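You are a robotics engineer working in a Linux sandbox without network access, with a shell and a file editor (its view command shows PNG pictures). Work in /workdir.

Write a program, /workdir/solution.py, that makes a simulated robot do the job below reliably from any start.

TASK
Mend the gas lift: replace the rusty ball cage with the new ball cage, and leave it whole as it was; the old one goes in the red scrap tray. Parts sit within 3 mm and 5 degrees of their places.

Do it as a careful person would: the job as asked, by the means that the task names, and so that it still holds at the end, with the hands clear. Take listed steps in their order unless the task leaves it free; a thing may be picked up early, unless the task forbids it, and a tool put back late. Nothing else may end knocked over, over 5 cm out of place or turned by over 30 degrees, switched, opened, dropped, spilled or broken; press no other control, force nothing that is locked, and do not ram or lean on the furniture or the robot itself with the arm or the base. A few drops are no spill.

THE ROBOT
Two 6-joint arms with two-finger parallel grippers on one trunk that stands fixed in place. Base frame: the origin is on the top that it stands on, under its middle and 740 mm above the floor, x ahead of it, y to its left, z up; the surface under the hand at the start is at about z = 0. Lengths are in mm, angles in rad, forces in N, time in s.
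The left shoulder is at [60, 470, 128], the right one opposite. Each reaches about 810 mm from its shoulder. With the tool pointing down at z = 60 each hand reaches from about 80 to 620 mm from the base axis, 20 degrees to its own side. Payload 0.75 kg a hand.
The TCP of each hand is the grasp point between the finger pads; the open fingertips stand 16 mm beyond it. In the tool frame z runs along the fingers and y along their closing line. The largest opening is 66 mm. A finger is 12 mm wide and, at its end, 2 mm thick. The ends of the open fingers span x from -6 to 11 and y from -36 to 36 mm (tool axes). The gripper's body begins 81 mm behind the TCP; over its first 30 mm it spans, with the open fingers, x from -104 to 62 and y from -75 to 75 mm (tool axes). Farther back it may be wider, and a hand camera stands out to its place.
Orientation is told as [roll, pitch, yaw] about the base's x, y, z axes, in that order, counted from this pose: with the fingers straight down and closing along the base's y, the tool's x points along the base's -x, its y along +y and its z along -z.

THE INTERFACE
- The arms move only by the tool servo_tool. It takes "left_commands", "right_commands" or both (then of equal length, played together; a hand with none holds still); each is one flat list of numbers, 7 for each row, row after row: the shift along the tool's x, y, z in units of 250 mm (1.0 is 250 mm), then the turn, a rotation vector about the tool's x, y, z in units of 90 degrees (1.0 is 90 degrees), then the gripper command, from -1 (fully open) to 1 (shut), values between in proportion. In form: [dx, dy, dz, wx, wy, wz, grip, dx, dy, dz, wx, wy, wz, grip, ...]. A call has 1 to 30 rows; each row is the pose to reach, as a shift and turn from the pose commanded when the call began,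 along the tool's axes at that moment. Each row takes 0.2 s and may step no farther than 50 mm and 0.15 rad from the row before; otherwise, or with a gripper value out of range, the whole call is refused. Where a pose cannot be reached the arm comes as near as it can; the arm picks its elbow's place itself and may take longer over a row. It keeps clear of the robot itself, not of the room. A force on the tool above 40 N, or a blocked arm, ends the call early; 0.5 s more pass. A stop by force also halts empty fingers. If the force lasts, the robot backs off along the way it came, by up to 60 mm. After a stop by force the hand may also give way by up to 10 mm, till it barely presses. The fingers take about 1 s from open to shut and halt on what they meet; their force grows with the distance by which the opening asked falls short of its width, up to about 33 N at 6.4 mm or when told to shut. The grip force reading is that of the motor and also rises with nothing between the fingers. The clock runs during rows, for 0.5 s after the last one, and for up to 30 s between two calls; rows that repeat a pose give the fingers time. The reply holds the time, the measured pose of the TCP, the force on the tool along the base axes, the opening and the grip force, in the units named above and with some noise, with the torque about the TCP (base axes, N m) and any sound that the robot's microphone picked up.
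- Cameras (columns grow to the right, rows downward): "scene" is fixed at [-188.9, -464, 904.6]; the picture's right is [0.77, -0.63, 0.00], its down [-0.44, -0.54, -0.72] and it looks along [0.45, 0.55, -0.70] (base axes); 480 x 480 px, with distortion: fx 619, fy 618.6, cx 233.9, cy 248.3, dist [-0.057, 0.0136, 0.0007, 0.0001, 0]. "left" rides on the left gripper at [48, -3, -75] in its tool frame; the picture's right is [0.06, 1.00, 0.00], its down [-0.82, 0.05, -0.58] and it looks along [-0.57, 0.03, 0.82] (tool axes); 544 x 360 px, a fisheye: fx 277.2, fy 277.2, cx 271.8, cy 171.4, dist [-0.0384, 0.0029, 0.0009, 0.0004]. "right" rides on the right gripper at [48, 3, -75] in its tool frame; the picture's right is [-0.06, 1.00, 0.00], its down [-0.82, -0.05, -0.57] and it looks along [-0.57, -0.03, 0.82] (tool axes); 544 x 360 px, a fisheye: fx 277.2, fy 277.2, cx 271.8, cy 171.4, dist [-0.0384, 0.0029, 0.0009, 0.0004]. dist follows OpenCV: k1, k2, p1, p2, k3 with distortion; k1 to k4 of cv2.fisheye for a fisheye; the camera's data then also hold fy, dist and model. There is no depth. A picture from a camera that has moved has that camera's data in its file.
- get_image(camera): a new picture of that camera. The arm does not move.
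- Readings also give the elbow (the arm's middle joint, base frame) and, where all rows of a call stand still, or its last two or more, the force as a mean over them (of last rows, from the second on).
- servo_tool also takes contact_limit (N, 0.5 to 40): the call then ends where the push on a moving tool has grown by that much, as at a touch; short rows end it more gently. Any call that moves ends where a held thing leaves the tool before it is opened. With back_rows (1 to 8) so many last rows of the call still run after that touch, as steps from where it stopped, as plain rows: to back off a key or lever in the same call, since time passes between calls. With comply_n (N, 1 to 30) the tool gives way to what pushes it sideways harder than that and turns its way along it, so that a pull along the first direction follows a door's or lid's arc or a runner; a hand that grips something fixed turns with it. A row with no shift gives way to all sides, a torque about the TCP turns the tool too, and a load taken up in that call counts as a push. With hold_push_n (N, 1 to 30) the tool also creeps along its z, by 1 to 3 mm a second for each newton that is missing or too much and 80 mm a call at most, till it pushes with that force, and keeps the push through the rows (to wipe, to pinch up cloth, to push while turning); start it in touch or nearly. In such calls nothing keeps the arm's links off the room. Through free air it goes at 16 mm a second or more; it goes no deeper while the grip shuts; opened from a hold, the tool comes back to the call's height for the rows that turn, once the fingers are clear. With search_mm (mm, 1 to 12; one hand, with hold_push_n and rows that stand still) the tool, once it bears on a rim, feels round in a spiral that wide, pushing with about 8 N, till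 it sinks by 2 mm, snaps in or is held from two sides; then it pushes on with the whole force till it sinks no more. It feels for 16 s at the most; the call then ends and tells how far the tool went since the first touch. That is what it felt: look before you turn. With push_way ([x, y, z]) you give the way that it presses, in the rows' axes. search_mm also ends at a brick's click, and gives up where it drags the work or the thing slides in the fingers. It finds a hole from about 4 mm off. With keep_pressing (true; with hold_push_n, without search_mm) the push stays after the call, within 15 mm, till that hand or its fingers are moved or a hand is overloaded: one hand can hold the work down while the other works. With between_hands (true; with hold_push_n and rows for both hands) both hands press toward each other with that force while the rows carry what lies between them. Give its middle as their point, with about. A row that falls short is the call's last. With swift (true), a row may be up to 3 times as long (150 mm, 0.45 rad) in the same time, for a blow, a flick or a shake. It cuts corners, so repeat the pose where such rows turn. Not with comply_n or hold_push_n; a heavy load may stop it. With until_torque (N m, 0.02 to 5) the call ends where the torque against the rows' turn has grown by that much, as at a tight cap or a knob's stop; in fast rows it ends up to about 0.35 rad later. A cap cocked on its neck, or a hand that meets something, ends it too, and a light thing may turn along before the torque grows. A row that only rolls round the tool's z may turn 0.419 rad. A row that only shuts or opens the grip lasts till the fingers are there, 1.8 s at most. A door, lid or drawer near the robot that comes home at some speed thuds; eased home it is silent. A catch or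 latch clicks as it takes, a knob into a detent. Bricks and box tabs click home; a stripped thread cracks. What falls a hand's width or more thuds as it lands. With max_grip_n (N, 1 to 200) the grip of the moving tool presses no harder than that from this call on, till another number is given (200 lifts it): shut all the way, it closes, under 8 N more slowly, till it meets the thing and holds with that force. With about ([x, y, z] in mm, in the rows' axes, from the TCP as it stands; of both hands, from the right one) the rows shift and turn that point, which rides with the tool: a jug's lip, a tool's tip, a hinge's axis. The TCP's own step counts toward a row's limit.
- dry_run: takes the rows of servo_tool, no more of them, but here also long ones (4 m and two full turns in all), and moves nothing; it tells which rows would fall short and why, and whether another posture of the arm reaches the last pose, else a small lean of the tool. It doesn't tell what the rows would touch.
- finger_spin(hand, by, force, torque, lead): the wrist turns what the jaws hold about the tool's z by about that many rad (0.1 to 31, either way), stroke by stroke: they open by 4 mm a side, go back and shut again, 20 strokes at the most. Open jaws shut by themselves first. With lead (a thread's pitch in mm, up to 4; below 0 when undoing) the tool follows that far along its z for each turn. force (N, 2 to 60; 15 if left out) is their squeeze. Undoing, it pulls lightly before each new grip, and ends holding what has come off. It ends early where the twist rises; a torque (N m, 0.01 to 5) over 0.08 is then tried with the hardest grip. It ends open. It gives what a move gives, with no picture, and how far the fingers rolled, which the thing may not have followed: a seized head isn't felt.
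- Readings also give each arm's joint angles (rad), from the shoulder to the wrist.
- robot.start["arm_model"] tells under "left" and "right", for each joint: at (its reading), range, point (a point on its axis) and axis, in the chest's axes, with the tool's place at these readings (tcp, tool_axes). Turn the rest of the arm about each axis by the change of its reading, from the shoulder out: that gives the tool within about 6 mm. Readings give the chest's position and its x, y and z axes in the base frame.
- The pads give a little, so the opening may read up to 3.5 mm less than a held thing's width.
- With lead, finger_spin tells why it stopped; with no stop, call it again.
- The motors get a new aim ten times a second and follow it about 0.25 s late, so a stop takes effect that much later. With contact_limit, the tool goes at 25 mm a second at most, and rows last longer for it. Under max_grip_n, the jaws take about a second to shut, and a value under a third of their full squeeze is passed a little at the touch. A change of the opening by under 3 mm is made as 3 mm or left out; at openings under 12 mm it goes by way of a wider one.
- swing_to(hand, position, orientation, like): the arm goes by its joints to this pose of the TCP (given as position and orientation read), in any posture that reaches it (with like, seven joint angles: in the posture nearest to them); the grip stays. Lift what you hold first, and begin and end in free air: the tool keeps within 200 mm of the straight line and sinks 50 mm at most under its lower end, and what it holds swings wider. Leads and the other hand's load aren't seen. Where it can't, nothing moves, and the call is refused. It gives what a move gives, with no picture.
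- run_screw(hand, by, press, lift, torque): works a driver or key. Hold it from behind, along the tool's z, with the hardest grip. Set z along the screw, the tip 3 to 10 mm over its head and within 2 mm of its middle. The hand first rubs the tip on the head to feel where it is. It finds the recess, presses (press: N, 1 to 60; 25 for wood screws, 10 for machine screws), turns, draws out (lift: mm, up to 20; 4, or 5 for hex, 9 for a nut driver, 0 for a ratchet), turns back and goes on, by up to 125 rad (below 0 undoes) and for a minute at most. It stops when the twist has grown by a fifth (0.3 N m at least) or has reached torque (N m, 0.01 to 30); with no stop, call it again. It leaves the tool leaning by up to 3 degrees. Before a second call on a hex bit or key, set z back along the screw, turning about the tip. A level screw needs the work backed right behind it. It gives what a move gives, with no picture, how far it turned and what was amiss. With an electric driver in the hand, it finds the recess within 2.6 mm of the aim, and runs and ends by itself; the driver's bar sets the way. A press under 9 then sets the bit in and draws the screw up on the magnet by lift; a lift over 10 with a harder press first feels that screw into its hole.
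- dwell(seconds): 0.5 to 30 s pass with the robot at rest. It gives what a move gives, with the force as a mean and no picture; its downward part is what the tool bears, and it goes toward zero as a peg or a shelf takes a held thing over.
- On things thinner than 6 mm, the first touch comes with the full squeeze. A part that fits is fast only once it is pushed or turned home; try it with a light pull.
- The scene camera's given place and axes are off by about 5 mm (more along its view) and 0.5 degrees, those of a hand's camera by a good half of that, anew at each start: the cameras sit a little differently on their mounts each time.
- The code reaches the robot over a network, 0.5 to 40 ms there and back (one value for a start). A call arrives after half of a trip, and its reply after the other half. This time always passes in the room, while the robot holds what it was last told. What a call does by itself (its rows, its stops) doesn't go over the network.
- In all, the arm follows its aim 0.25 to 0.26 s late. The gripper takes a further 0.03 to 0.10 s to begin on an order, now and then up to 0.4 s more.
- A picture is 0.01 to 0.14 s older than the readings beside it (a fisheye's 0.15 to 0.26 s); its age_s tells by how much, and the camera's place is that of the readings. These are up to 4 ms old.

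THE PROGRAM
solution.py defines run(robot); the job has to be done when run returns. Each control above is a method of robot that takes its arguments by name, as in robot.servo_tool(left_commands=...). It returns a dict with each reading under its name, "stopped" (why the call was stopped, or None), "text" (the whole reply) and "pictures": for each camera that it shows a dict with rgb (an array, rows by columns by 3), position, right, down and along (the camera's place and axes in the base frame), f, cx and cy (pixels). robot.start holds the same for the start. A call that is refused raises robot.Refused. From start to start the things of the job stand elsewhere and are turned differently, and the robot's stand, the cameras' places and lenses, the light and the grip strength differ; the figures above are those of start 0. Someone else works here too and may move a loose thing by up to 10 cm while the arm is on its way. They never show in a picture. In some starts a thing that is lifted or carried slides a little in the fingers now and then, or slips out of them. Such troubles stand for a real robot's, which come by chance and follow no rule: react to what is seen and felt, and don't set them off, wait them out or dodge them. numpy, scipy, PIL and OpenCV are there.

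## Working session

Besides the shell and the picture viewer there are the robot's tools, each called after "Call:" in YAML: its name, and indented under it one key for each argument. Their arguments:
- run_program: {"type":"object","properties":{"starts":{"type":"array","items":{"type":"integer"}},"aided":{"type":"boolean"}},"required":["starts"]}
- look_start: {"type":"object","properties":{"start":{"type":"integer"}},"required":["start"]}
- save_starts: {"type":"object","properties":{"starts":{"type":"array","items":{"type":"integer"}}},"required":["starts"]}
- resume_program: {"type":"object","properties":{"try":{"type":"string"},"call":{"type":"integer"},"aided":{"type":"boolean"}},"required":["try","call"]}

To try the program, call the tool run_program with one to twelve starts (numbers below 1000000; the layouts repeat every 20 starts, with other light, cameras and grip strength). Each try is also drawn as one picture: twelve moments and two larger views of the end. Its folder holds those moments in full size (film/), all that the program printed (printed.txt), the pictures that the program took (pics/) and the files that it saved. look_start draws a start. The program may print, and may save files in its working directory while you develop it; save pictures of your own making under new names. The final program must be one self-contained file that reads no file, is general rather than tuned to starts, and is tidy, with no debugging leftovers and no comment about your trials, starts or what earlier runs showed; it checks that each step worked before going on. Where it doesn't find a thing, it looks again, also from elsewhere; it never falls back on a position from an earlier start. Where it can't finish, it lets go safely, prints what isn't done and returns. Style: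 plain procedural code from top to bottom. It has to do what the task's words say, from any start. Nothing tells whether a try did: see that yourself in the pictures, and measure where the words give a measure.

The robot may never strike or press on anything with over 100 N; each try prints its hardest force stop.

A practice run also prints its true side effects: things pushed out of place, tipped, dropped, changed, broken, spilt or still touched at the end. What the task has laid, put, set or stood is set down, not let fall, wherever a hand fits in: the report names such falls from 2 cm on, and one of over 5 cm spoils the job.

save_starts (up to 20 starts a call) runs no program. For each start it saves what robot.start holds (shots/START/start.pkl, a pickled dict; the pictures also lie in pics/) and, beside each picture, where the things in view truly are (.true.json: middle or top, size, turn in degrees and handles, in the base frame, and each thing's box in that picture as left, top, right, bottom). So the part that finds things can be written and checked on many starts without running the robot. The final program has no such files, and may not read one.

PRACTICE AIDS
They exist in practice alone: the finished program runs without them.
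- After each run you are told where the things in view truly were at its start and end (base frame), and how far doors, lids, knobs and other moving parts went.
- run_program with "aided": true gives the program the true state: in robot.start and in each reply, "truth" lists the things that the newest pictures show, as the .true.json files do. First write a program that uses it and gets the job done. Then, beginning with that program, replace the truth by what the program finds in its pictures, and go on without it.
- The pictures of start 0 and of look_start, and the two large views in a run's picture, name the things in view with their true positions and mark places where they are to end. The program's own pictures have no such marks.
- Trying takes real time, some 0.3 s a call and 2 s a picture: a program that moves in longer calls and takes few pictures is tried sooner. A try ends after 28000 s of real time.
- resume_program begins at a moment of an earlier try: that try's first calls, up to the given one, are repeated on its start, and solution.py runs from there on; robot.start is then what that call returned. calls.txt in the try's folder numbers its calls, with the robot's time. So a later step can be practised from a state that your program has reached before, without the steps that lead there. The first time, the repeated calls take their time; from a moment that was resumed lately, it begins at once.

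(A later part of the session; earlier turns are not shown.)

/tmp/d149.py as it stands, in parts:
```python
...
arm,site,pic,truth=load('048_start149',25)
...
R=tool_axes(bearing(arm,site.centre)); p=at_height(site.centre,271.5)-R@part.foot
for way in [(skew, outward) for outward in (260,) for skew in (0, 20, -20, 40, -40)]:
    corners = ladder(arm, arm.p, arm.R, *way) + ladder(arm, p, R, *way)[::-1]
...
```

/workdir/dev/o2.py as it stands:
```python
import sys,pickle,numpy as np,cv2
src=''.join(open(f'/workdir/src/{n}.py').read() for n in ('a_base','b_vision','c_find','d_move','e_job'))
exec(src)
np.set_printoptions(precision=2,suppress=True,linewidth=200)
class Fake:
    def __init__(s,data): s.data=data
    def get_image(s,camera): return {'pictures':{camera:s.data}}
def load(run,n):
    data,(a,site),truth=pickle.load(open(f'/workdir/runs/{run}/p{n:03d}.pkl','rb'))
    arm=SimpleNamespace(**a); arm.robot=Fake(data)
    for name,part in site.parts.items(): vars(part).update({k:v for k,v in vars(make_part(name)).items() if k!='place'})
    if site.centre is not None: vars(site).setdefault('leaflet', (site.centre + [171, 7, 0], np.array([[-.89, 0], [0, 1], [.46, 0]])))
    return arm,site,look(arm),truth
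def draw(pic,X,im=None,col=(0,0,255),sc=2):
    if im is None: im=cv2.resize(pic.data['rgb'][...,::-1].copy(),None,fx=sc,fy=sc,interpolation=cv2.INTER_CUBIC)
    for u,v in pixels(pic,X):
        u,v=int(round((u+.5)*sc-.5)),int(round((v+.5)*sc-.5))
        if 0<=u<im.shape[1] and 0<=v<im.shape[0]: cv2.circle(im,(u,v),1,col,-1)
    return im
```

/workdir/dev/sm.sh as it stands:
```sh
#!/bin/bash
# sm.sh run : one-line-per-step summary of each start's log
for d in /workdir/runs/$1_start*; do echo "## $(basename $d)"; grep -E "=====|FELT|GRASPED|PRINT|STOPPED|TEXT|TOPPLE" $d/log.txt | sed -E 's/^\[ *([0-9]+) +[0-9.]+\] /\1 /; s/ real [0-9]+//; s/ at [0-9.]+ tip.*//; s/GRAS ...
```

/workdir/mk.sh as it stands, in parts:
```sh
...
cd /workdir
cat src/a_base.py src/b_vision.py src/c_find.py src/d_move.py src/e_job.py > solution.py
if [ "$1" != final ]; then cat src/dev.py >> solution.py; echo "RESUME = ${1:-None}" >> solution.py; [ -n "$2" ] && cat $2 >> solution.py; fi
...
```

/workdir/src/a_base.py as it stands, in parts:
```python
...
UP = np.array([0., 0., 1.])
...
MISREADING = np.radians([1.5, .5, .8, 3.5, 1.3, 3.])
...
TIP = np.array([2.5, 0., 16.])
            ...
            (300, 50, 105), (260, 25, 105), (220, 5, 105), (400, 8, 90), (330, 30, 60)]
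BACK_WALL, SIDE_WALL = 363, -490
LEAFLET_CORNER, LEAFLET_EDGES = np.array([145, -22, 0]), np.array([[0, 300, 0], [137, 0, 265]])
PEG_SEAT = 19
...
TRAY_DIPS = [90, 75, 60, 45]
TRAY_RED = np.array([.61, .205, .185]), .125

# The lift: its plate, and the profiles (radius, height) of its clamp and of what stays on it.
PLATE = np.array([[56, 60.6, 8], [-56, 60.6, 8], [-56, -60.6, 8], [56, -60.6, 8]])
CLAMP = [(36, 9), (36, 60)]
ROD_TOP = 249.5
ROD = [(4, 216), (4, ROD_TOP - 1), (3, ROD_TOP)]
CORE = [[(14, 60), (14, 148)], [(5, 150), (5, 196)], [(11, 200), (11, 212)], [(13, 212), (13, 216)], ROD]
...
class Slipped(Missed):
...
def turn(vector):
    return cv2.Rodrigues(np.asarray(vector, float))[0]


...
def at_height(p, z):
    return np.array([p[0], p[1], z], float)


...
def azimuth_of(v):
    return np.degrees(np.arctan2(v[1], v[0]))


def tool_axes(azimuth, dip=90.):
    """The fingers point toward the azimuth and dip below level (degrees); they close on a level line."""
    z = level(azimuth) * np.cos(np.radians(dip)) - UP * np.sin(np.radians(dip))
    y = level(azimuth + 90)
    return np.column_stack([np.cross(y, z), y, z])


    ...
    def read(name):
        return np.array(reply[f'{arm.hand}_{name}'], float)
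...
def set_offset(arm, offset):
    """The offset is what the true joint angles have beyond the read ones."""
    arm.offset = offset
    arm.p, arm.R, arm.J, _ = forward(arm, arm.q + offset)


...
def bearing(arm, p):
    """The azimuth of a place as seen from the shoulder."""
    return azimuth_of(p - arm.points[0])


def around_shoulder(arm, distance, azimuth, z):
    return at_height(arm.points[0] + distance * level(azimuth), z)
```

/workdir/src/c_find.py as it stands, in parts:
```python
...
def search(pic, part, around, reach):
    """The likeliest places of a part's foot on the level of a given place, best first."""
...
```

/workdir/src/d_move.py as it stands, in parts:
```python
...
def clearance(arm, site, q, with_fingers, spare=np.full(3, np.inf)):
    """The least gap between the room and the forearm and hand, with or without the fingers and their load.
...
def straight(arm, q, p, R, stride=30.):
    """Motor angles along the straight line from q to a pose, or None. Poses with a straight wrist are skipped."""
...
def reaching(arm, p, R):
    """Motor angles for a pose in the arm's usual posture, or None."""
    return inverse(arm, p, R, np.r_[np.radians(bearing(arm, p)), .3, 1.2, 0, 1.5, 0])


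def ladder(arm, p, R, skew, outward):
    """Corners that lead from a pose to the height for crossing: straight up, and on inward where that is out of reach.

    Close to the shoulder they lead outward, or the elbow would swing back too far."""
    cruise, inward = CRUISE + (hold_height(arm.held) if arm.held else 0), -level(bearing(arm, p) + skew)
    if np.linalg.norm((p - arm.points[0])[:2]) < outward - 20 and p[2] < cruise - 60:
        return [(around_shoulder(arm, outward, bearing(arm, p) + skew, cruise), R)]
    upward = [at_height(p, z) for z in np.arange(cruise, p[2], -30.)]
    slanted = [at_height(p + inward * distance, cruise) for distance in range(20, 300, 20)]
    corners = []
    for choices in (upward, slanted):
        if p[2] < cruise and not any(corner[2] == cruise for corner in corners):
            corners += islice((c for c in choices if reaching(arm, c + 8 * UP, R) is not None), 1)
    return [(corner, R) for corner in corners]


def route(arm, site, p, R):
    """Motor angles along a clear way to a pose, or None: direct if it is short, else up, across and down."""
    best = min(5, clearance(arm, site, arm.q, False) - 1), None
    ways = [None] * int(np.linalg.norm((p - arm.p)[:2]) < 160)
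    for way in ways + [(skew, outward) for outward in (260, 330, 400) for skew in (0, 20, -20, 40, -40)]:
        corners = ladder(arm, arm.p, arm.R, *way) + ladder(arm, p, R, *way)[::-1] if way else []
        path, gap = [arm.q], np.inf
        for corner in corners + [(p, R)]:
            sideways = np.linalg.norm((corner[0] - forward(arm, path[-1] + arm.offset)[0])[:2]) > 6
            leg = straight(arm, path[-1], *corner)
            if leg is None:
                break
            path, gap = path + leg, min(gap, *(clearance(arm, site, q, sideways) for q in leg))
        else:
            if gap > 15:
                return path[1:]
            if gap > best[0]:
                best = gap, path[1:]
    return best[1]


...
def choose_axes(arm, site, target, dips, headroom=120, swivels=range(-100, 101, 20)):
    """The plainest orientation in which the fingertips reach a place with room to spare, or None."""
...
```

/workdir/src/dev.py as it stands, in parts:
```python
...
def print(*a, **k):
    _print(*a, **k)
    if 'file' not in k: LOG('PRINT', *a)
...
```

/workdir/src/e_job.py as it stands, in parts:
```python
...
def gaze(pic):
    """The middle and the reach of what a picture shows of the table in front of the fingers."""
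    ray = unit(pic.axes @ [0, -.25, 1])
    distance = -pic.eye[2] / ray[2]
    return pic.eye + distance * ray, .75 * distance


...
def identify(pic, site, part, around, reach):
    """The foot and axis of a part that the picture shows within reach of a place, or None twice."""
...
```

View /workdir/runs/048_start149/film.png

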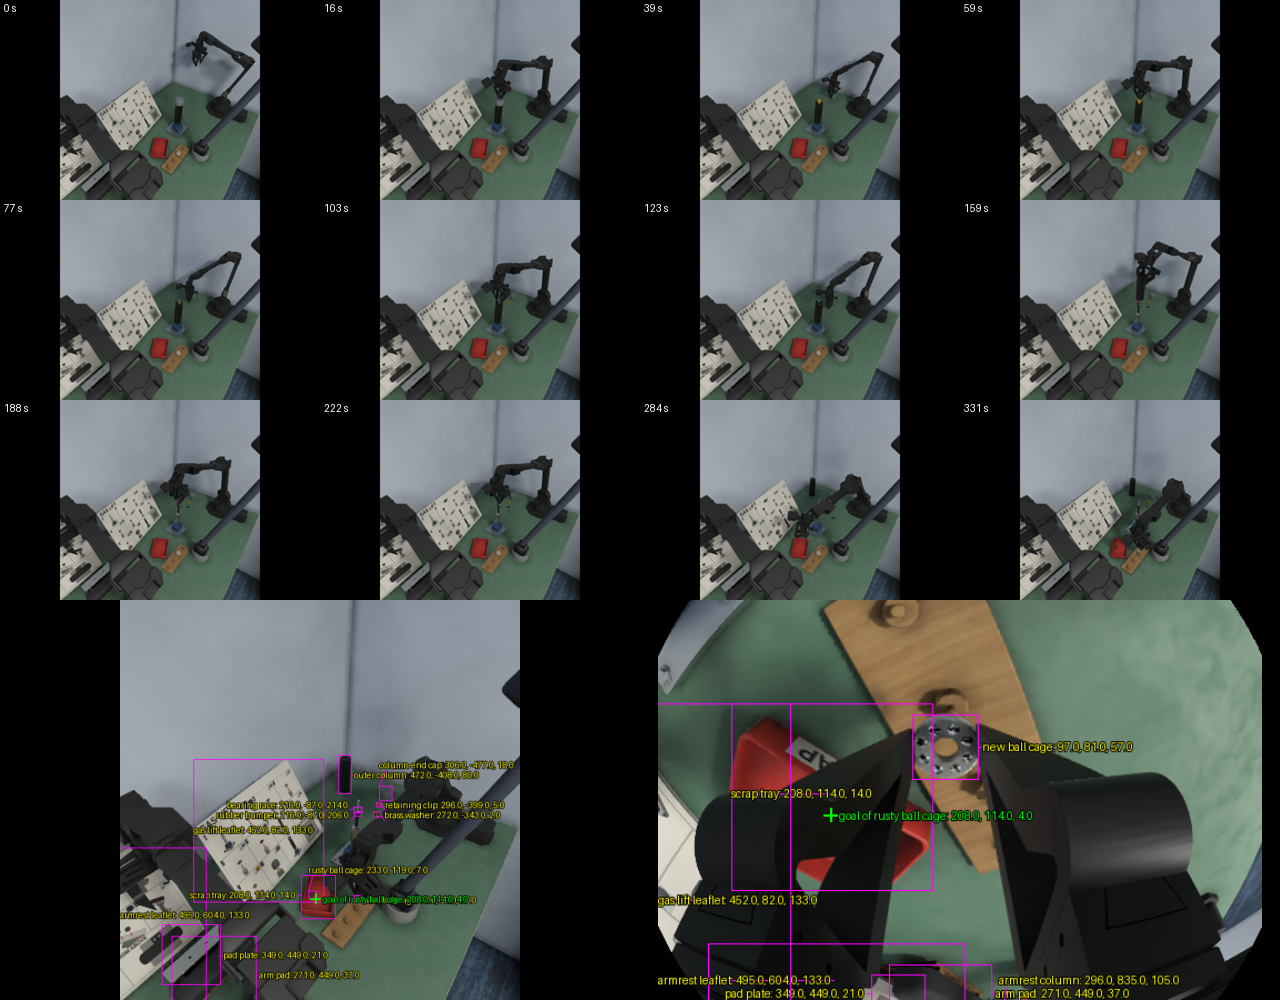

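```bash
cd /workdir && cat > dev/out_test.py <<'E'
exec(open('/workdir/dev/o2.py').read())
import copy
np.set_printoptions(precision=0,suppress=True,linewidth=200)
arm0,site0,pic0,_=load('048_start149',25)
LEAF=pickle.load(open('/workdir/dev/leaf.pkl','rb'))
rng=np.random.default_rng(int(sys.argv[1]))
LIFTS={9:(217,-87),11:(217,-87),5:(252,-122),2:(287,-87),0:(287,-157)}
def go(arm,site,point,target,R):
    if R is None: return None
    path=route(arm,site,target-R@point,R)
    if not path: return None
    gap=min(clearance(arm,site,q,False) for q in path)
    arm.q=path[-1]; set_offset(arm,arm.offset); return round(gap)
for k in range(int(sys.argv[2])):
    n=[9,11,9,11,5,2][k%6]
    arm=copy.copy(arm0); site=copy.deepcopy(site0); arm.held=None; arm.width=37; set_offset(arm,rng.normal(size=6)*MISREADING*.7)
    lift=site.centre=at_height(np.array(LIFTS[n])+rng.normal(size=2)*5,0)
    lc,ly=LEAF[n]; site.leaflet=(lift+np.r_[lc[:2],0],np.column_stack([turn(ly*UP)@[-.89,0,.46],turn(ly*UP)@[0,1,0]]))
    Rl=tool_axes(bearing(arm,lift)); arm.q=reaching(arm,around_shoulder(arm,435,58,280),tool_axes(58)); set_offset(arm,arm.offset)
    part=site.parts['new cage']; foot=lift+[-120,169,19]+np.r_[rng.normal(size=2)*6,0]; part.place=foot
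    R=choose_axes(arm,site,foot+part.hold*UP,90+np.array([0,15,-15,-30]),70)
    g=go(arm,site,part.point,foot+36*UP,R)
    if g is None: print(n,lift,foot,'NO WAY IN',R is None,flush=True); continue
    arm.q=straight(arm,arm.q,foot+np.r_[rng.normal(size=2)*2,39]-R@TIP,R)[-1]; set_offset(arm,arm.offset)
    sw=azimuth_of(R[:,1])-90-bearing(arm,foot)
    arm.held=part; part.place=None; part.foot=TIP+[0,0,2]; part.axis=R.T@UP; arm.width=21.3
    g2=go(arm,site,part.foot,at_height(lift,271.5),Rl)
    print(n,lift[:2],foot[:2],'swivel %.0f dip %.0f'%((sw+180)%360-180,np.degrees(np.arcsin(-R[2,2]))),'in',g,'out',g2,flush=True)
E
timeout 280 python3 dev/out_test.py 1 30 > /tmp/a.txt; sed -i 's/for skew in (0, 20, -20, 40, -40)\]/for skew in (0, 20, -20, 40, -40, 60, -60)]/' src/d_move.py; timeout 280 python3 dev/out_test.py 1 30 > /tmp/b.txt; paste /tmp/a.txt <(sed 's/.*swivel/swivel/' /tmp/b.txt); python3 /tmp/d149.py | head -2
```

```text
9 [214. -84.] [97. 87.] swivel -40 dip 90 in 26 out 27	swivel -40 dip 90 in 26 out 27
11 [213. -88.] [93. 79.] swivel -40 dip 90 in 19 out 22	swivel -40 dip 90 in 19 out 22
9 [228. -93.] [105.  89.] swivel -20 dip 90 in 20 out 22	swivel -20 dip 90 in 20 out 22
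11 [217. -92.] [96. 78.] swivel -40 dip 90 in 20 out 20	swivel -40 dip 90 in 20 out 20
5 [ 256. -127.] [142.  42.] swivel 20 dip 90 in 19 out 17	swivel 20 dip 90 in 19 out 17
2 [288. -83.] [158.  87.] swivel 0 dip 90 in 32 out 34	swivel 0 dip 90 in 32 out 34
9 [216. -89.] [101.  81.] swivel -40 dip 90 in 26 out 23	swivel -40 dip 90 in 26 out 23
11 [221. -86.] [101.  82.] swivel -40 dip 90 in 27 out 25	swivel -40 dip 90 in 27 out 25
9 [216. -84.] [104.  88.] swivel -20 dip 90 in 18 out 15	swivel -20 dip 90 in 18 out 15
11 [217. -87.] [93. 85.] swivel -40 dip 90 in 22 out 21	swivel -40 dip 90 in 22 out 21
5 [ 246. -119.] [121.  47.] swivel -60 dip 90 in 25 out 25	swivel -60 dip 90 in 25 out 25
2 [287. -93.] [160.  85.] swivel 0 dip 90 in 34 out 34	swivel 0 dip 90 in 34 out 34
9 [221. -90.] [95. 74.] swivel -40 dip 90 in 17 out 18	swivel -40 dip 90 in 17 out 18
11 [214. -86.] [98. 87.] swivel -40 dip 90 in 27 out 30	swivel -40 dip 90 in 27 out 30
9 [209. -83.] [85. 79.] swivel -40 dip 90 in 13 out 15	swivel -40 dip 90 in 13 out 15
11 [213. -87.   0.] [84. 83. 19.] NO WAY IN False	swivel -20 dip 90 in 9 out None
5 [ 258. -121.] [141.  41.] swivel 20 dip 90 in 18 out 23	swivel 0 dip 90 in 26 out 24
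2 [282. -88.] [165.  77.] swivel 0 dip 90 in 39 out 39	swivel 0 dip 90 in 41 out 41
9 [216. -83.] [94. 85.] swivel -40 dip 90 in 23 out 21	swivel -40 dip 90 in 17 out 16
11 [215. -97.] [98. 73.] swivel -40 dip 90 in 19 out 18	swivel -20 dip 90 in 16 out 6
9 [226. -90.] [97. 83.] swivel -40 dip 90 in 24 out 24	swivel -20 dip 90 in 13 out None
11 [213. -87.] [95. 81.] swivel -40 dip 90 in 22 out 21	swivel -40 dip 90 in 23 out 19
5 [ 256. -127.] [133.  44.] swivel 20 dip 90 in 30 out 27	swivel -40 dip 90 in 29 out 28
2 [291. -89.] [170.  83.] swivel 0 dip 90 in 41 out 40	swivel 0 dip 90 in 33 out 34
9 [218. -83.] [99. 87.] swivel -40 dip 90 in 28 out 28	swivel -20 dip 90 in 17 out 12
11 [218. -88.] [106.  81.] swivel -40 dip 90 in 30 out 32	swivel -20 dip 90 in 20 out 22
9 [210. -87.   0.] [80. 90. 19.] NO WAY IN False	swivel -20 dip 90 in 13 out None
11 [212. -88.] [89. 87.] swivel -20 dip 90 in 7 out 8	swivel -40 dip 90 in 26 out 27
5 [ 241. -121.] [114.  52.] swivel -60 dip 90 in 21 out 19	swivel -40 dip 90 in 17 out 17
2 [287. -95.] [172.  76.] swivel 0 dip 90 in 44 out 46	swivel 0 dip 90 in 48 out 49
q [ 1.5   0.79  0.87 -0.02  1.5   0.23] p [88.98 82.14 74.22] az -19.727291714550987 89.48650170596105
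13.848839287419466 13.848839287419466
```

```bash
cd /workdir && python3 - <<'E'
def sub(f,a,b):
    s=open(f).read(); assert s.count(a)==1,(f,a); open(f,'w').write(s.replace(a,b))
sub('src/d_move.py','''def ladder(arm, p, R, skew, outward):''','''def ladder(arm, p, R, skew, outward, swivel):''')
sub('src/d_move.py','''    for choices in (upward, slanted):
        if p[2] < cruise and not any(corner[2] == cruise for corner in corners):
            corners += islice((c for c in choices if reaching(arm, c + 8 * UP, R) is not None), 1)
    return [(corner, R) for corner in corners]
''','''    for choices, axes in ((upward, R), (slanted, turn(np.radians(swivel) * UP) @ R)):
        if p[2] < cruise and not any(corner[2] == cruise for corner, _ in corners):
            corners += islice(((c, axes) for c in choices if reaching(arm, c + 8 * UP, axes) is not None), 1)
    return corners
''')
sub('src/d_move.py','''    ways = [None] * int(np.linalg.norm((p - arm.p)[:2]) < 160)
    for way in ways + [(skew, outward) for outward in (260, 330, 400) for skew in (0, 20, -20, 40, -40, 60, -60)]:
''','''    for way in [None] * int(np.linalg.norm((p - arm.p)[:2]) < 160) + DETOURS:
''')
sub('src/a_base.py','''BACK_WALL, SIDE_WALL = 363, -490
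''','''BACK_WALL, SIDE_WALL = 363, -490
''')
sub('src/a_base.py','''TRAY_RED = np.array([.61, .205, .185]), .125
''','''TRAY_RED = np.array([.61, .205, .185]), .125

# Ways up to the height for crossing, plainest first: the angle off the line to the shoulder, the distance to gain from
# the shoulder where the hand is near it, and the hand's turn where it is far.
DETOURS = [(skew, outward, swivel) for outward, swivel in ((260, 0), (330, -40), (400, 40))
           for skew in (0, 20, -20, 40, -40, 60, -60)]
''')
E
sed -i 's/n=\[9,11,9,11,5,2\]\[k%6\]/n=[9,11,9,11,5][k%5]/; s/rng.normal(size=2)\*5,0)/rng.normal(size=2)*7,0)/' dev/out_test.py
(timeout 500 python3 dev/out_test.py 1 50 > /tmp/a.txt & timeout 500 python3 dev/out_test.py 2 50 > /tmp/b.txt; wait); cat /tmp/a.txt /tmp/b.txt | wc -l;  cat /tmp/a.txt /tmp/b.txt | awk '/NO WAY|None/ || $NF<14 || $(NF-2)<14'
```

```text
100
9 [208. -83.] [83. 83.] swivel -20 dip 90 in 11 out 12
9 [212. -86.] [82. 84.] swivel -20 dip 90 in 11 out 13
9 [213. -85.] [ 78. 103.] swivel 0 dip 90 in 8 out None
11 [205. -77.] [85. 88.] swivel -20 dip 90 in 14 out 13
9 [207. -84.] [82. 82.] swivel -20 dip 90 in 10 out 9
9 [208. -81.] [76. 76.] swivel -40 dip 90 in 10 out 10
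9 [217. -85.] [ 92. 103.] swivel 0 dip 90 in 14 out 13
11 [210. -80.] [ 86. 106.] swivel 0 dip 90 in 12 out 10
9 [216. -77.] [85. 89.] swivel -20 dip 90 in 15 out 12
11 [200. -95.] [81. 72.] swivel -40 dip 90 in 15 out 13
9 [214. -91.] [87. 83.] swivel -20 dip 90 in 13 out 12
9 [203. -86.   0.] [77. 79. 19.] NO WAY IN False
```

```bash
cd /workdir && grep -n "===== race park" -A75 runs/048_start144/log.txt | cut -c1-170; cat > /tmp/rf.py <<'E'
exec(open('/workdir/dev/o2.py').read())
import glob,re
for d in sorted(glob.glob('/workdir/runs/048_start*')):
    L=open(d+'/log.txt').read().split('\n')
    i=[k for k,l in enumerate(L) if '===== race put_on' in l]
    if not i: continue
    n=int(re.search(r'look p(\d+)',next(l for l in L[i[0]:] if 'look p' in l)).group(1))
    arm,site,pic,truth=load(d.split('/')[-1],n)
    print(d[-8:],n,identify(pic,site,site.parts['race'],*gaze(pic)),site.parts['race'].place)
for run,n,name in (('048_start137',None,'new cage'),('048_start156',None,'new cage')):
    L=open(f'/workdir/runs/{run}/log.txt').read().split('\n')
    i=[k for k,l in enumerate(L) if 'PRINT new cage' in l][0]
    for l in [l for l in L[i:] if 'look p' in l][:5]:
        n=int(re.search(r'look p(\d+)',l).group(1)); arm,site,pic,truth=load(run,n)
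        print(run,n,identify(pic,site,site.parts[name],*gaze(pic)))
E
python3 /tmp/rf.py
```

```text
285:[ 184  210.7] ===== race park real 310
286-[ 185  211.6] grip 39 -> 37.4 tip [ 226.9 -284.4   26.3] F [-1.9 -1.8 -4.2]
287-[ 186  215.8] travel True [280.4 -86.7 263.5] miss [-1.2 -0.6  4.4] [ 0.6 -0.5  0.4] sag [-1.5  1.4 -0.3 11.6 -0.4 -5.7]
288-[ 187  215.8] look p016 tip [279.2 -87.4 267.9] w 37.4 
289-[ 187  215.8] fit_lift 0.75 moves tip by [-0.6  0.3  0.0] off [ 0.4 -0.4  1.0 -0.3  1.2 -0.2] [280.4 -86.7]
290-[ 188  217.7] slide [280.4 -86.7 239.0] miss [-0.9  1.9 -4.3] F [3.7 6.8 4.3]
291-[ 189  219.0] grip 14 -> 13.7 tip [279.5 -84.8 234.7] F [2.0 4.5 1.9]
292-[ 189  219.0] descend [279.5 -84.8 234.7] to [280.4 -86.7 217.0] (6.0,) F [2.0 4.5 1.9]
293-[ 190  219.7]   nudge [ 0.6 -1.3 -2.2] -> [279.8 -85.5 233.5] F [5.2 8.6 6.3] w 13.7
294-[ 191  220.4]   nudge [ 0.4 -0.8 -2.2] -> [279.9 -86.2 229.8] F [4.3 8.5 5.7] w 13.7
295-[ 192  221.2]   nudge [ 0.4 -0.3 -2.1] -> [280.4 -87.1 228.2] F [5.4 9.1 4.0] w 13.7
296-[ 193  221.9]   nudge [ 0.0  0.3 -2.1] -> [280.4 -87.1 228.1] F [5.4 7.1 4.6] w 13.7
297-[ 194  222.6]   nudge [ 0.0  0.3 -2.4] -> [280.3 -87.0 225.4] F [6.5 9.8 9.2] w 13.7
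298-[ 195  223.3]   nudge [ 0.1  0.2 -2.3] -> [280.4 -86.9 225.3] F [ 6.3  9.5 12.4] w 13.7
299-[ 195  223.3] descended True miss [-0.1 -0.2  8.3]
300-[ 196  224.1] ease tip [280.0 -87.0 225.5] F [-1.2 -4.7 -3.2]
301-[ 197  225.5] grip 39 -> 39.2 tip [279.4 -86.4 225.6] F [ 0.6  0.5 -0.9]
302-[ 197  225.5] FELT race -0.7 at 225.3 tip [279.4 -86.4 225.6] ()
303-[ 197  225.5] descend [279.4 -86.4 225.6] to [280.4 -86.7 221.7] () F [ 0.6  0.5 -0.9]
304-[ 198  226.2]   nudge [ 0.7 -0.2 -2.0] -> [279.6 -86.3 224.9] F [4.9 6.6 5.1] w 39.2
305-[ 199  226.9]   nudge [ 0.5 -0.3 -2.0] -> [279.8 -86.5 224.7] F [2.5 4.6 4.1] w 39.2
306-[ 200  227.6]   nudge [ 0.4 -0.2 -1.5] -> [280.1 -87.0 221.4] F [3.0 6.8 5.6] w 39.2
307-[ 200  227.6] descended False miss [-0.4 -0.3 -0.3]
308-[ 201  228.8] grip 0 -> 24.5 tip [280.2 -87.0 220.0] F [4.2 8.6 9.0]
309-[ 202  229.9] grip 39 -> 39.6 tip [280.2 -87.1 219.9] F [2.4 5.6 3.3]
310-[ 203  231.4] slide [280.2 -87.1 243.3] miss [-1.3 -1.2  4.9] F [-4.8 -7.6 -6.9]
311-[ 203  231.4] PRINT race: the fingers did not shut squarely on it (24.5 mm); trying again
312-[ 204  232.3] grip 39 -> 39.6 tip [279.0 -88.2 248.3] F [ 0.4 -0.5 -0.3]
313-[ 205  233.7] travel True [280.4 -86.7 263.5] miss [-0.8  0.2 -1.1] [-0.3  0.1  0.4] sag [-2.7  1.3  1.8 12.0 -4.0 -3.9]
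314-[ 206  233.7] look p017 tip [279.6 -86.5 262.4] w 39.6 
315-[ 206  233.7] fit_lift 0.71 moves tip by [-0.3  0.1 -0.0] off [ 0.4 -0.4  0.9 -0.3  1.2 -0.2] [280.4 -86.7]
316-[ 207  235.3] slide [280.4 -86.7 239.0] miss [-0.4  0.4 -5.9] F [2.0 3.0 0.8]
317-[ 208  236.6] grip 14 -> 14.4 tip [279.9 -86.4 233.1] F [3.5 7.0 2.8]
318-[ 208  236.6] descend [279.9 -86.4 233.1] to [280.4 -86.7 217.0] (6.0,) F [3.5 7.0 2.8]
319-[ 209  237.3]   nudge [ 0.4 -0.2 -2.3] -> [279.9 -86.5 233.0] F [2.7 5.0 3.0] w 14.4
320-[ 210  238.1]   nudge [ 0.4 -0.1 -2.1] -> [280.1 -86.3 231.3] F [4.5 8.2 5.3] w 14.4
321-[ 211  238.8]   nudge [ 0.2 -0.2 -2.2] -> [281.1 -86.6 227.4] F [4.9 8.6 5.3] w 14.4
322-[ 212  239.5]   nudge [-0.5 -0.1 -2.1] -> [281.0 -86.3 226.8] F [5.0 7.9 4.8] w 14.4
323-[ 213  240.2]   nudge [-0.4 -0.2 -2.1] -> [280.7 -86.5 225.2] F [ 6.4 10.2 11.5] w 14.4
324-[ 214  240.9]   nudge [-0.2 -0.1 -2.2] -> [280.7 -86.5 225.1] F [4.5 5.7 7.0] w 14.4
325-[ 215  241.7]   nudge [-0.2 -0.1 -2.2] -> [280.6 -86.5 225.0] F [ 7.4 11.0 14.1] w 14.4
326-[ 215  241.7] descended True miss [0.2 0.2 8.0]
327-[ 216  242.4] ease tip [280.6 -86.5 225.1] F [4.2 6.4 7.7]
328-[ 217  243.5] grip 39 -> 39.6 tip [281.0 -86.8 225.2] F [2.2 3.2 2.5]
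329-[ 217  243.5] FELT race -1.0 at 225.0 tip [281.0 -86.8 225.2] ()
330-[ 217  243.5] descend [281.0 -86.8 225.2] to [280.4 -86.7 221.4] () F [2.2 3.2 2.5]
331-[ 218  244.2]   nudge [-0.4  0.1 -1.9] -> [280.2 -85.9 224.9] F [3.3 4.6 3.9] w 39.6
332-[ 219  245.0]   nudge [ 0.1 -0.5 -2.0] -> [279.9 -86.4 222.2] F [2.7 6.5 6.1] w 39.6
333-[ 220  245.7]   nudge [ 0.3 -0.2 -0.6] -> [280.0 -87.0 220.1] F [4.2 7.0 5.4] w 39.6
334-[ 220  245.7] descended False miss [-0.4 -0.3 -1.4]
335-[ 221  247.0] slide [280.0 -87.0 227.1] miss [-0.4 -0.4  2.4] F [-3.7 -7.9 -6.0]
336-[ 221  247.0] descend [279.6 -87.4 229.4] to [280.4 -86.7 221.4] () F [-3.7 -7.9 -6.0]
337-[ 222  247.7]   nudge [ 0.6  0.5 -2.0] -> [279.7 -86.5 230.0] F [3.0 5.2 5.0] w 39.6
338-[ 223  248.5]   nudge [ 0.5 -0.1 -2.4] -> [280.3 -85.5 228.5] F [2.3 5.0 4.9] w 39.6
339-[ 224  249.2]   nudge [ 0.0 -0.8 -2.0] -> [280.3 -85.8 224.7] F [3.1 5.5 4.5] w 39.6
340-[ 225  249.9]   nudge [ 0.1 -0.6 -3.3] -> [279.7 -86.7 222.3] F [3.2 5.8 4.5] w 39.6
341-[ 226  250.6]   nudge [ 0.5  0.1 -0.6] -> [279.8 -87.3 221.1] F [2.4 6.2 4.6] w 39.6
342-[ 226  250.6] descended False miss [-0.6 -0.6 -0.4]
343-[ 227  251.9] grip 0 -> 24.5 tip [280.1 -86.9 219.8] F [ 4.8  8.9 10.9]
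344-[ 228  253.1] grip 39 -> 39.2 tip [280.7 -87.8 219.7] F [-0.2  0.1 -0.5]
345-[ 229  254.6] slide [280.7 -87.8 243.1] miss [-1.2 -0.4  1.2] F [-3.5 -6.8 -6.9]
346-[ 229  254.6] PRINT race: the fingers did not shut squarely on it (24.5 mm); trying again
347-[ 230  255.5] grip 39 -> 39.2 tip [279.5 -88.1 244.6] F [-1.7 -4.4 -5.2]
348-[ 231  256.8] travel True [280.4 -86.7 263.5] miss [-0.8 -0.7  1.3] [ 0.1 -0.1  0.2] sag [-3.6  1.8 -4.2 12.3 -2.5 -3.4]
349-[ 232  256.8] look p018 tip [279.6 -87.4 264.8] w 39.2 
350-[ 232  256.8] fit_lift 0.80 moves tip by [-0.1  0.5  0.0] off [ 0.5 -0.3  0.9 -0.4  1.2 -0.2] [280.4 -86.6]
351-[ 233  258.7] slide [280.4 -86.6 239.0] miss [ 0.3  1.9 -2.8] F [ 1.6  3.4 -0.3]
352-[ 234  260.0] grip 14 -> 14.4 tip [280.5 -85.0 236.3] F [2.7 4.4 2.2]
353-[ 234  260.0] descend [280.5 -85.0 236.3] to [280.4 -86.6 217.0] (6.0,) F [2.7 4.4 2.2]
354-[ 235  260.7]   nudge [-0.1 -1.1 -2.1] -> [280.1 -85.7 234.2] F [4.6 9.1 4.8] w 14.4
355-[ 236  261.4]   nudge [ 0.2 -0.7 -2.1] -> [279.7 -86.6 231.3] F [ 5.2 10.2  5.0] w 14.4
356-[ 237  262.1]   nudge [ 0.5 -0.0 -2.0] -> [281.2 -86.9 229.9] F [1.5 2.4 1.0] w 14.4
357-[ 238  262.9]   nudge [-0.6  0.2 -2.0] -> [281.2 -86.9 229.9] F [2.9 5.0 3.7] w 14.4
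358-[ 239  263.6]   nudge [-0.6  0.2 -2.3] -> [280.2 -86.8 226.9] F [5.8 8.6 5.5] w 14.4
359-[ 240  264.3]   nudge [ 0.2  0.1 -2.2] -> [280.0 -86.4 225.7] F [2.5 3.3 4.8] w 14.4
360-[ 241  265.0]   nudge [ 0.3 -0.2 -2.4] -> [280.1 -86.3 225.6] F [ 3.8 10.3 12.5] w 14.4
start135 36 (array([ 177.66, -248.61,    0.  ]), array([0., 0., 1.])) [ 177.81 -248.17    0.  ]
start142 28 (array([ 176.93, -248.1 ,    0.  ]), array([0., 0., 1.])) [ 177.93 -248.44    0.  ]
start143 31 (array([ 177.69, -249.04,    0.  ]), array([0., 0., 1.])) [ 177.61 -248.73    0.  ]
start144 31 (array([ 176.82, -248.62,    0.  ]), array([0., 0., 1.])) [ 177.33 -249.03    0.  ]
start145 29 (array([ 177.43, -249.34,    0.  ]), array([0., 0., 1.])) [ 177.17 -249.12    0.  ]
start146 28 (array([ 177.44, -251.22,    0.  ]), array([0., 0., 1.])) [ 177.57 -249.66    0.  ]
start147 29 (array([ 177.29, -248.96,    0.  ]), array([0., 0., 1.])) [ 177.52 -249.38    0.  ]
start151 46 (array([ 176.9 , -249.72,    0.  ]), array([0., 0., 1.])) [ 177.88 -248.8     0.  ]
start158 28 (array([ 183.85, -252.14,    0.  ]), array([0., 0., 1.])) [ 184.78 -253.1     0.  ]
048_start137 27 (array([ 363.06, -397.65,    0.  ]), array([0., 0., 1.]))
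048_start137 28 (array([ 364.93, -398.02,    0.  ]), array([0., 0., 1.]))
048_start137 29 (None, None)
048_start137 30 (None, None)
048_start137 31 (None, None)
048_start156 34 (array([108.39,  26.75,   0.  ]), array([0., 0., 1.]))
048_start156 35 (array([106.38,  22.85,  19.  ]), array([0., 0., 1.]))
048_start156 36 (array([102.52,  28.38,   0.  ]), array([0., 0., 1.]))
048_start156 37 (array([104.81,  25.84,   0.  ]), array([0., 0., 1.]))
048_start156 38 (None, None)
```

```bash
cd /workdir && dev/sm.sh 048 200 | grep -E "##|fibre|new cage" ; grep -n "===== new cage" -A70 runs/048_start137/log.txt | grep -vE "share_of|fit_part new cage 0.[45]" | cut -c1-170 | sed -n 14,70p
```

```text
## 048_start135
150 fibre washer park | F -0.3 | G 22.0@0.8
277 new cage put_on | F 0.9 | G 22.6@0.5 | F -0.2
348 race put_on | Stopped: the race was not found within reach. | Not done: put on the race, put on the fibre washer, put on the column, put on the brass washer, put on the clip, put on the cap
## 048_start137
161 fibre washer park | F -0.5 | G 22.9@1.2
263 new cage put_on | F 4.4 | G 22.1@2.1 | new cage: it sits askew in the fingers or jams, and needs a new hold | Stopped: the new cage was not found within reach. | Not done: put on the new cage, put
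## 048_start142
156 fibre washer park | F -0.5 | G 22.6@1.6
265 new cage put_on | F 0.6 | G 22.2@-1.3 | F 0.1
337 race put_on | Stopped: the race was not found within reach. | Not done: put on the race, put on the fibre washer, put on the column, put on the brass washer, put on the clip, put on the cap
## 048_start143
159 fibre washer park | F -0.2 | G 22.8@1.0
266 new cage put_on | F 0.2 | G 22.1@0.6 | F 0.2
335 race put_on | Stopped: the race was not found within reach. | Not done: put on the race, put on the fibre washer, put on the column, put on the brass washer, put on the clip, put on the cap
## 048_start144
154 fibre washer park | F -0.6 | G 22.7@1.4
303 new cage put_on | F 2.8 | G 22.0@2.3 | F -0.4
376 race put_on | Stopped: the race was not found within reach. | Not done: put on the race, put on the fibre washer, put on the column, put on the brass washer, put on the clip, put on the cap
## 048_start145
158 fibre washer park | F -0.3 | G 22.0@1.7
268 new cage put_on | F 2.0 | G 22.6@-0.3 | F 0.0
338 race put_on | Stopped: the race was not found within reach. | Not done: put on the race, put on the fibre washer, put on the column, put on the brass washer, put on the clip, put on the cap
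## 048_start146
154 fibre washer park | TOPPLE on lift [ 359.2 -159.5 237.7] [ 0.9 -0.3 0.0] | G 21.5@1.7
260 new cage put_on | F 3.3 | G 21.2@2.3 | F -0.2
370 race put_on | Stopped: the race was not found within reach. | Not done: put on the race, put on the fibre washer, put on the column, put on the brass washer, put on the clip, put on the cap
## 048_start147
149 fibre washer park | F -0.3 | fibre washer: the fingers did not shut squarely on it (22.9 mm) | F -0.5 | G 22.9@1.2
272 new cage put_on | F 1.6 | G 21.8@2.1 | F -0.1
376 race put_on | Stopped: the race was not found within reach. | Not done: put on the race, put on the fibre washer, put on the column, put on the brass washer, put on the clip, put on the cap
## 048_start149
153 fibre washer park | TOPPLE on lift [213.5 -77.9 237.5] [0.4 0.9 0.0] | G 21.5@0.7
261 new cage put_on | F 2.1 | G 21.3@1.7 | Stopped: there is no clear way to [212.0 -83.0 272.0]. | Not done: put on the new cage, put on the race, put on the fibre washer, put on the column, put on t
## 048_start151
153 fibre washer park | F -3.7 | fibre washer: it is not on the lift
359 new cage put_on | F 0.9 | G 21.3@0.9 | F -0.0
438 race put_on | Stopped: the race was not found within reach. | Not done: put on the race, put on the fibre washer, put on the column, put on the brass washer, put on the clip, put on the cap
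## 048_start156
155 fibre washer park | F -3.8 | fibre washer: it is not on the lift
358 new cage put_on | F 0.4 | G 21.3@1.2 | STOPPED stopped in row 10 (right hand): the held thing left the tool; the commanded pose is now the measured one | ['thud'] | new cage: it slipped out of the
## 048_start158
145 fibre washer park | F -0.4 | G 22.3@1.4
248 new cage put_on | F -0.3 | G 22.3@1.8 | F 0.0
320 race put_on | Stopped: the race was not found within reach. | Not done: put on the race, put on the fibre washer, put on the column, put on the brass washer, put on the clip, put on the cap
416-[ 271  301.2] grip 14 -> 14.3 tip [183.1  73.0  42.7] F [-1.1 -2.4 -0.3]
417-[ 271  301.2] descend [183.1  73.0  42.7] to [179.7  73.9  15.3] (6.0,) F [-1.1 -2.4 -0.3]
418-[ 272  301.9]   nudge [-2.4  0.6 -2.3] -> [179.4  75.1  41.7] F [-0.7  0.0  0.2] w 14.3
419-[ 273  302.6]   nudge [ 0.2 -0.9 -2.3] -> [179.4  74.9  40.3] F [1.7 8.0 3.3] w 14.3
420-[ 274  303.3]   nudge [ 0.2 -0.7 -2.2] -> [179.0  73.9  34.9] F [2.0 6.7 1.0] w 14.3
421-[ 275  304.1]   nudge [ 0.5 -0.0 -2.2] -> [179.0  72.6  32.5] F [ 2.3 11.0  2.6] w 14.3
422-[ 276  304.8]   nudge [ 0.5  0.9 -2.1] -> [179.1  72.8  32.4] F [-1.1 -5.4  0.3] w 14.3
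423-[ 277  305.5]   nudge [ 0.4  0.8 -2.2] -> [179.8  75.3  28.5] F [ 2.9 11.8  6.8] w 14.3
424-[ 278  306.3]   nudge [-0.1 -1.0 -2.1] -> [179.7  75.2  28.5] F [0.0 2.7 3.7] w 14.3
425-[ 279  307.0]   nudge [ 0.0 -0.9 -2.3] -> [180.3  73.3  28.7] F [-0.1  2.2  2.7] w 14.3
426-[ 280  307.7]   nudge [-0.4  0.4 -2.4] -> [180.4  73.7  28.7] F [ 3.7 11.8 12.2] w 14.3
427-[ 280  307.7] descended True miss [ 0.7 -0.2 13.4]
428-[ 281  308.4] ease tip [180.4  73.6  28.7] F [1.4 2.2 3.3]
429-[ 282  309.9] grip 37 -> 37.2 tip [180.6  73.2  28.4] F [-0.7 -1.1  0.7]
430-[ 282  309.9] FELT peg 4.4 at 28.7 tip
431-[ 282  309.9] descend [180.6  73.2  28.4] to [179.7  73.9  25.4] () F [-0.7 -1.1  0.7]
432-[ 283  310.6]   nudge [-0.6  0.5 -3.0] -> [178.7  75.4  28.1] F [1.7 3.7 3.3] w 37.2
433-[ 284  311.3]   nudge [ 0.7 -1.1 -1.2] -> [178.6  74.8  26.4] F [1.3 4.7 3.3] w 37.2
434-[ 285  312.1]   nudge [ 0.7 -0.6 -0.6] -> [180.5  74.0  25.7] F [0.6 2.6 2.9] w 37.2
435-[ 285  312.1] descended False miss [0.8 0.1 0.3]
436-[ 286  313.4] grip 0 -> 22.1 tip [180.7  73.9  25.5] F [-0.4  0.4  5.0]
437-[ 286  313.4] GRASPED new cage w 22.1 tip-foot [ 1.0 -0.0  2.1]
438-[ 287  315.1] slide [180.7  73.9  60.5] miss [ 0.3 -1.1 -5.0] F [-1.1  0.1 -2.0]
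439-[ 288  319.6] travel True [ 298.2 -101.6  271.5] miss [-3.8  4.5 -2.1] [-0.3  0.2  0.4] sag [-1.4 -4.9 -0.8 12.6 -1.8 -0.0]
440-[ 289  319.6] look p025 tip [294.4 -97.0 271.5] w 22.1 [('new b', [282.0, -83.0, 272.0], 2)]
441-[ 289  319.6] fit_lift 0.64 moves tip by [0.1 0.8 0.0] off [ 0.8  0.0  1.2 -6.7 -1.2 -0.3] [ 298.0 -101.5]
442-[ 289  319.6] fit_part new cage 0.39 [293.4 -97.7 269.2] d [-1.0 -1.5 -0.2] tilt [0.8 0.5]
445-[ 289  319.6] load new cage [ 3.2 -0.1 20.2] [7.2 6.9]
446-[ 290  324.7] travel True [ 365.6 -393.6  110.0] miss [ 0.6  2.6 -1.1] [ 0.5 -0.2 -0.3] sag [-1.7 -5.0 -1.5  9.8  1.9 -0.8]
447-[ 291  324.7] look p026 tip [ 366.1 -389.8  113.0] w 21.8 [('new b', [366.0, -377.0, 118.0], 8)]
448-[ 291  324.7] fit_part new cage 0.64 [ 366.4 -390.9  108.9] d [ 0.2  0.0 -0.0] tilt [-7.1 -0.6]
449-[ 291  324.7] load new cage [ 3.1 -0.3 20.2] [6.9 6.8]
451-[ 292  326.7] slide [ 365.6 -393.6   14.0] miss [3.1 1.0 2.0] F [4.0 1.4 1.6]
452-[ 292  326.7] descend [ 368.7 -392.6   16.0] to [ 365.6 -393.6  -16.0] () F [4.0 1.4 1.6]
453-[ 293  327.4]   nudge [-2.2 -0.7 -2.1] -> [ 366.2 -393.2   13.6] F [5.2 1.2 1.2] w 21.8
454-[ 294  328.1]   nudge [-0.4 -0.3 -2.3] -> [ 365.4 -393.3   11.9] F [4.0 0.5 2.5] w 21.8
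455-[ 295  328.8]   nudge [ 0.1 -0.2 -2.3] -> [ 365.5 -392.8    8.8] F [4.6 2.5 1.8] w 21.8
456-[ 296  329.5]   nudge [ 0.1 -0.6 -2.3] -> [ 364.7 -393.4    7.5] F [3.7 2.1 2.2] w 21.8
457-[ 297  330.2]   nudge [ 0.7 -0.1 -2.3] -> [ 366.0 -393.8    5.0] F [4.9 2.9 0.0] w 21.8
458-[ 298  330.9]   nudge [-0.2  0.1 -2.3] -> [ 366.6 -394.2    4.5] F [5.7 2.0 0.7] w 21.8
459-[ 299  331.6]   nudge [-0.7  0.4 -2.1] -> [ 365.4 -393.7    1.3] F [ 5.5  1.2 -0.5] w 21.8
460-[ 300  332.3]   nudge [ 0.2  0.1 -2.3] -> [ 364.7 -394.1   -1.3] F [5.4 2.7 0.3] w 21.8
461-[ 301  333.0]   nudge [ 0.7  0.4 -2.3] -> [ 364.8 -394.5   -4.3] F [6.5 2.3 1.2] w 21.8
462-[ 302  333.7]   nudge [ 0.6  0.6 -2.3] -> [ 365.0 -394.4   -4.6] F [3.9 1.7 8.0] w 21.8
463-[ 302  333.7] descended True miss [-0.6 -0.8 11.4]
464-[ 303  334.5] ease tip [ 364.5 -393.7   -0.2] F [-0.8  0.2 -0.9]
465-[ 304  335.8] grip 37 -> 36.9 tip [ 363.7 -394.1   -0.2] F [0.0 0.8 0.1]
466-[ 305  337.5] slide [ 363.7 -394.1   26.0] miss [-2.0 -0.1  1.3] F [-1.7  0.9 -1.4]
```

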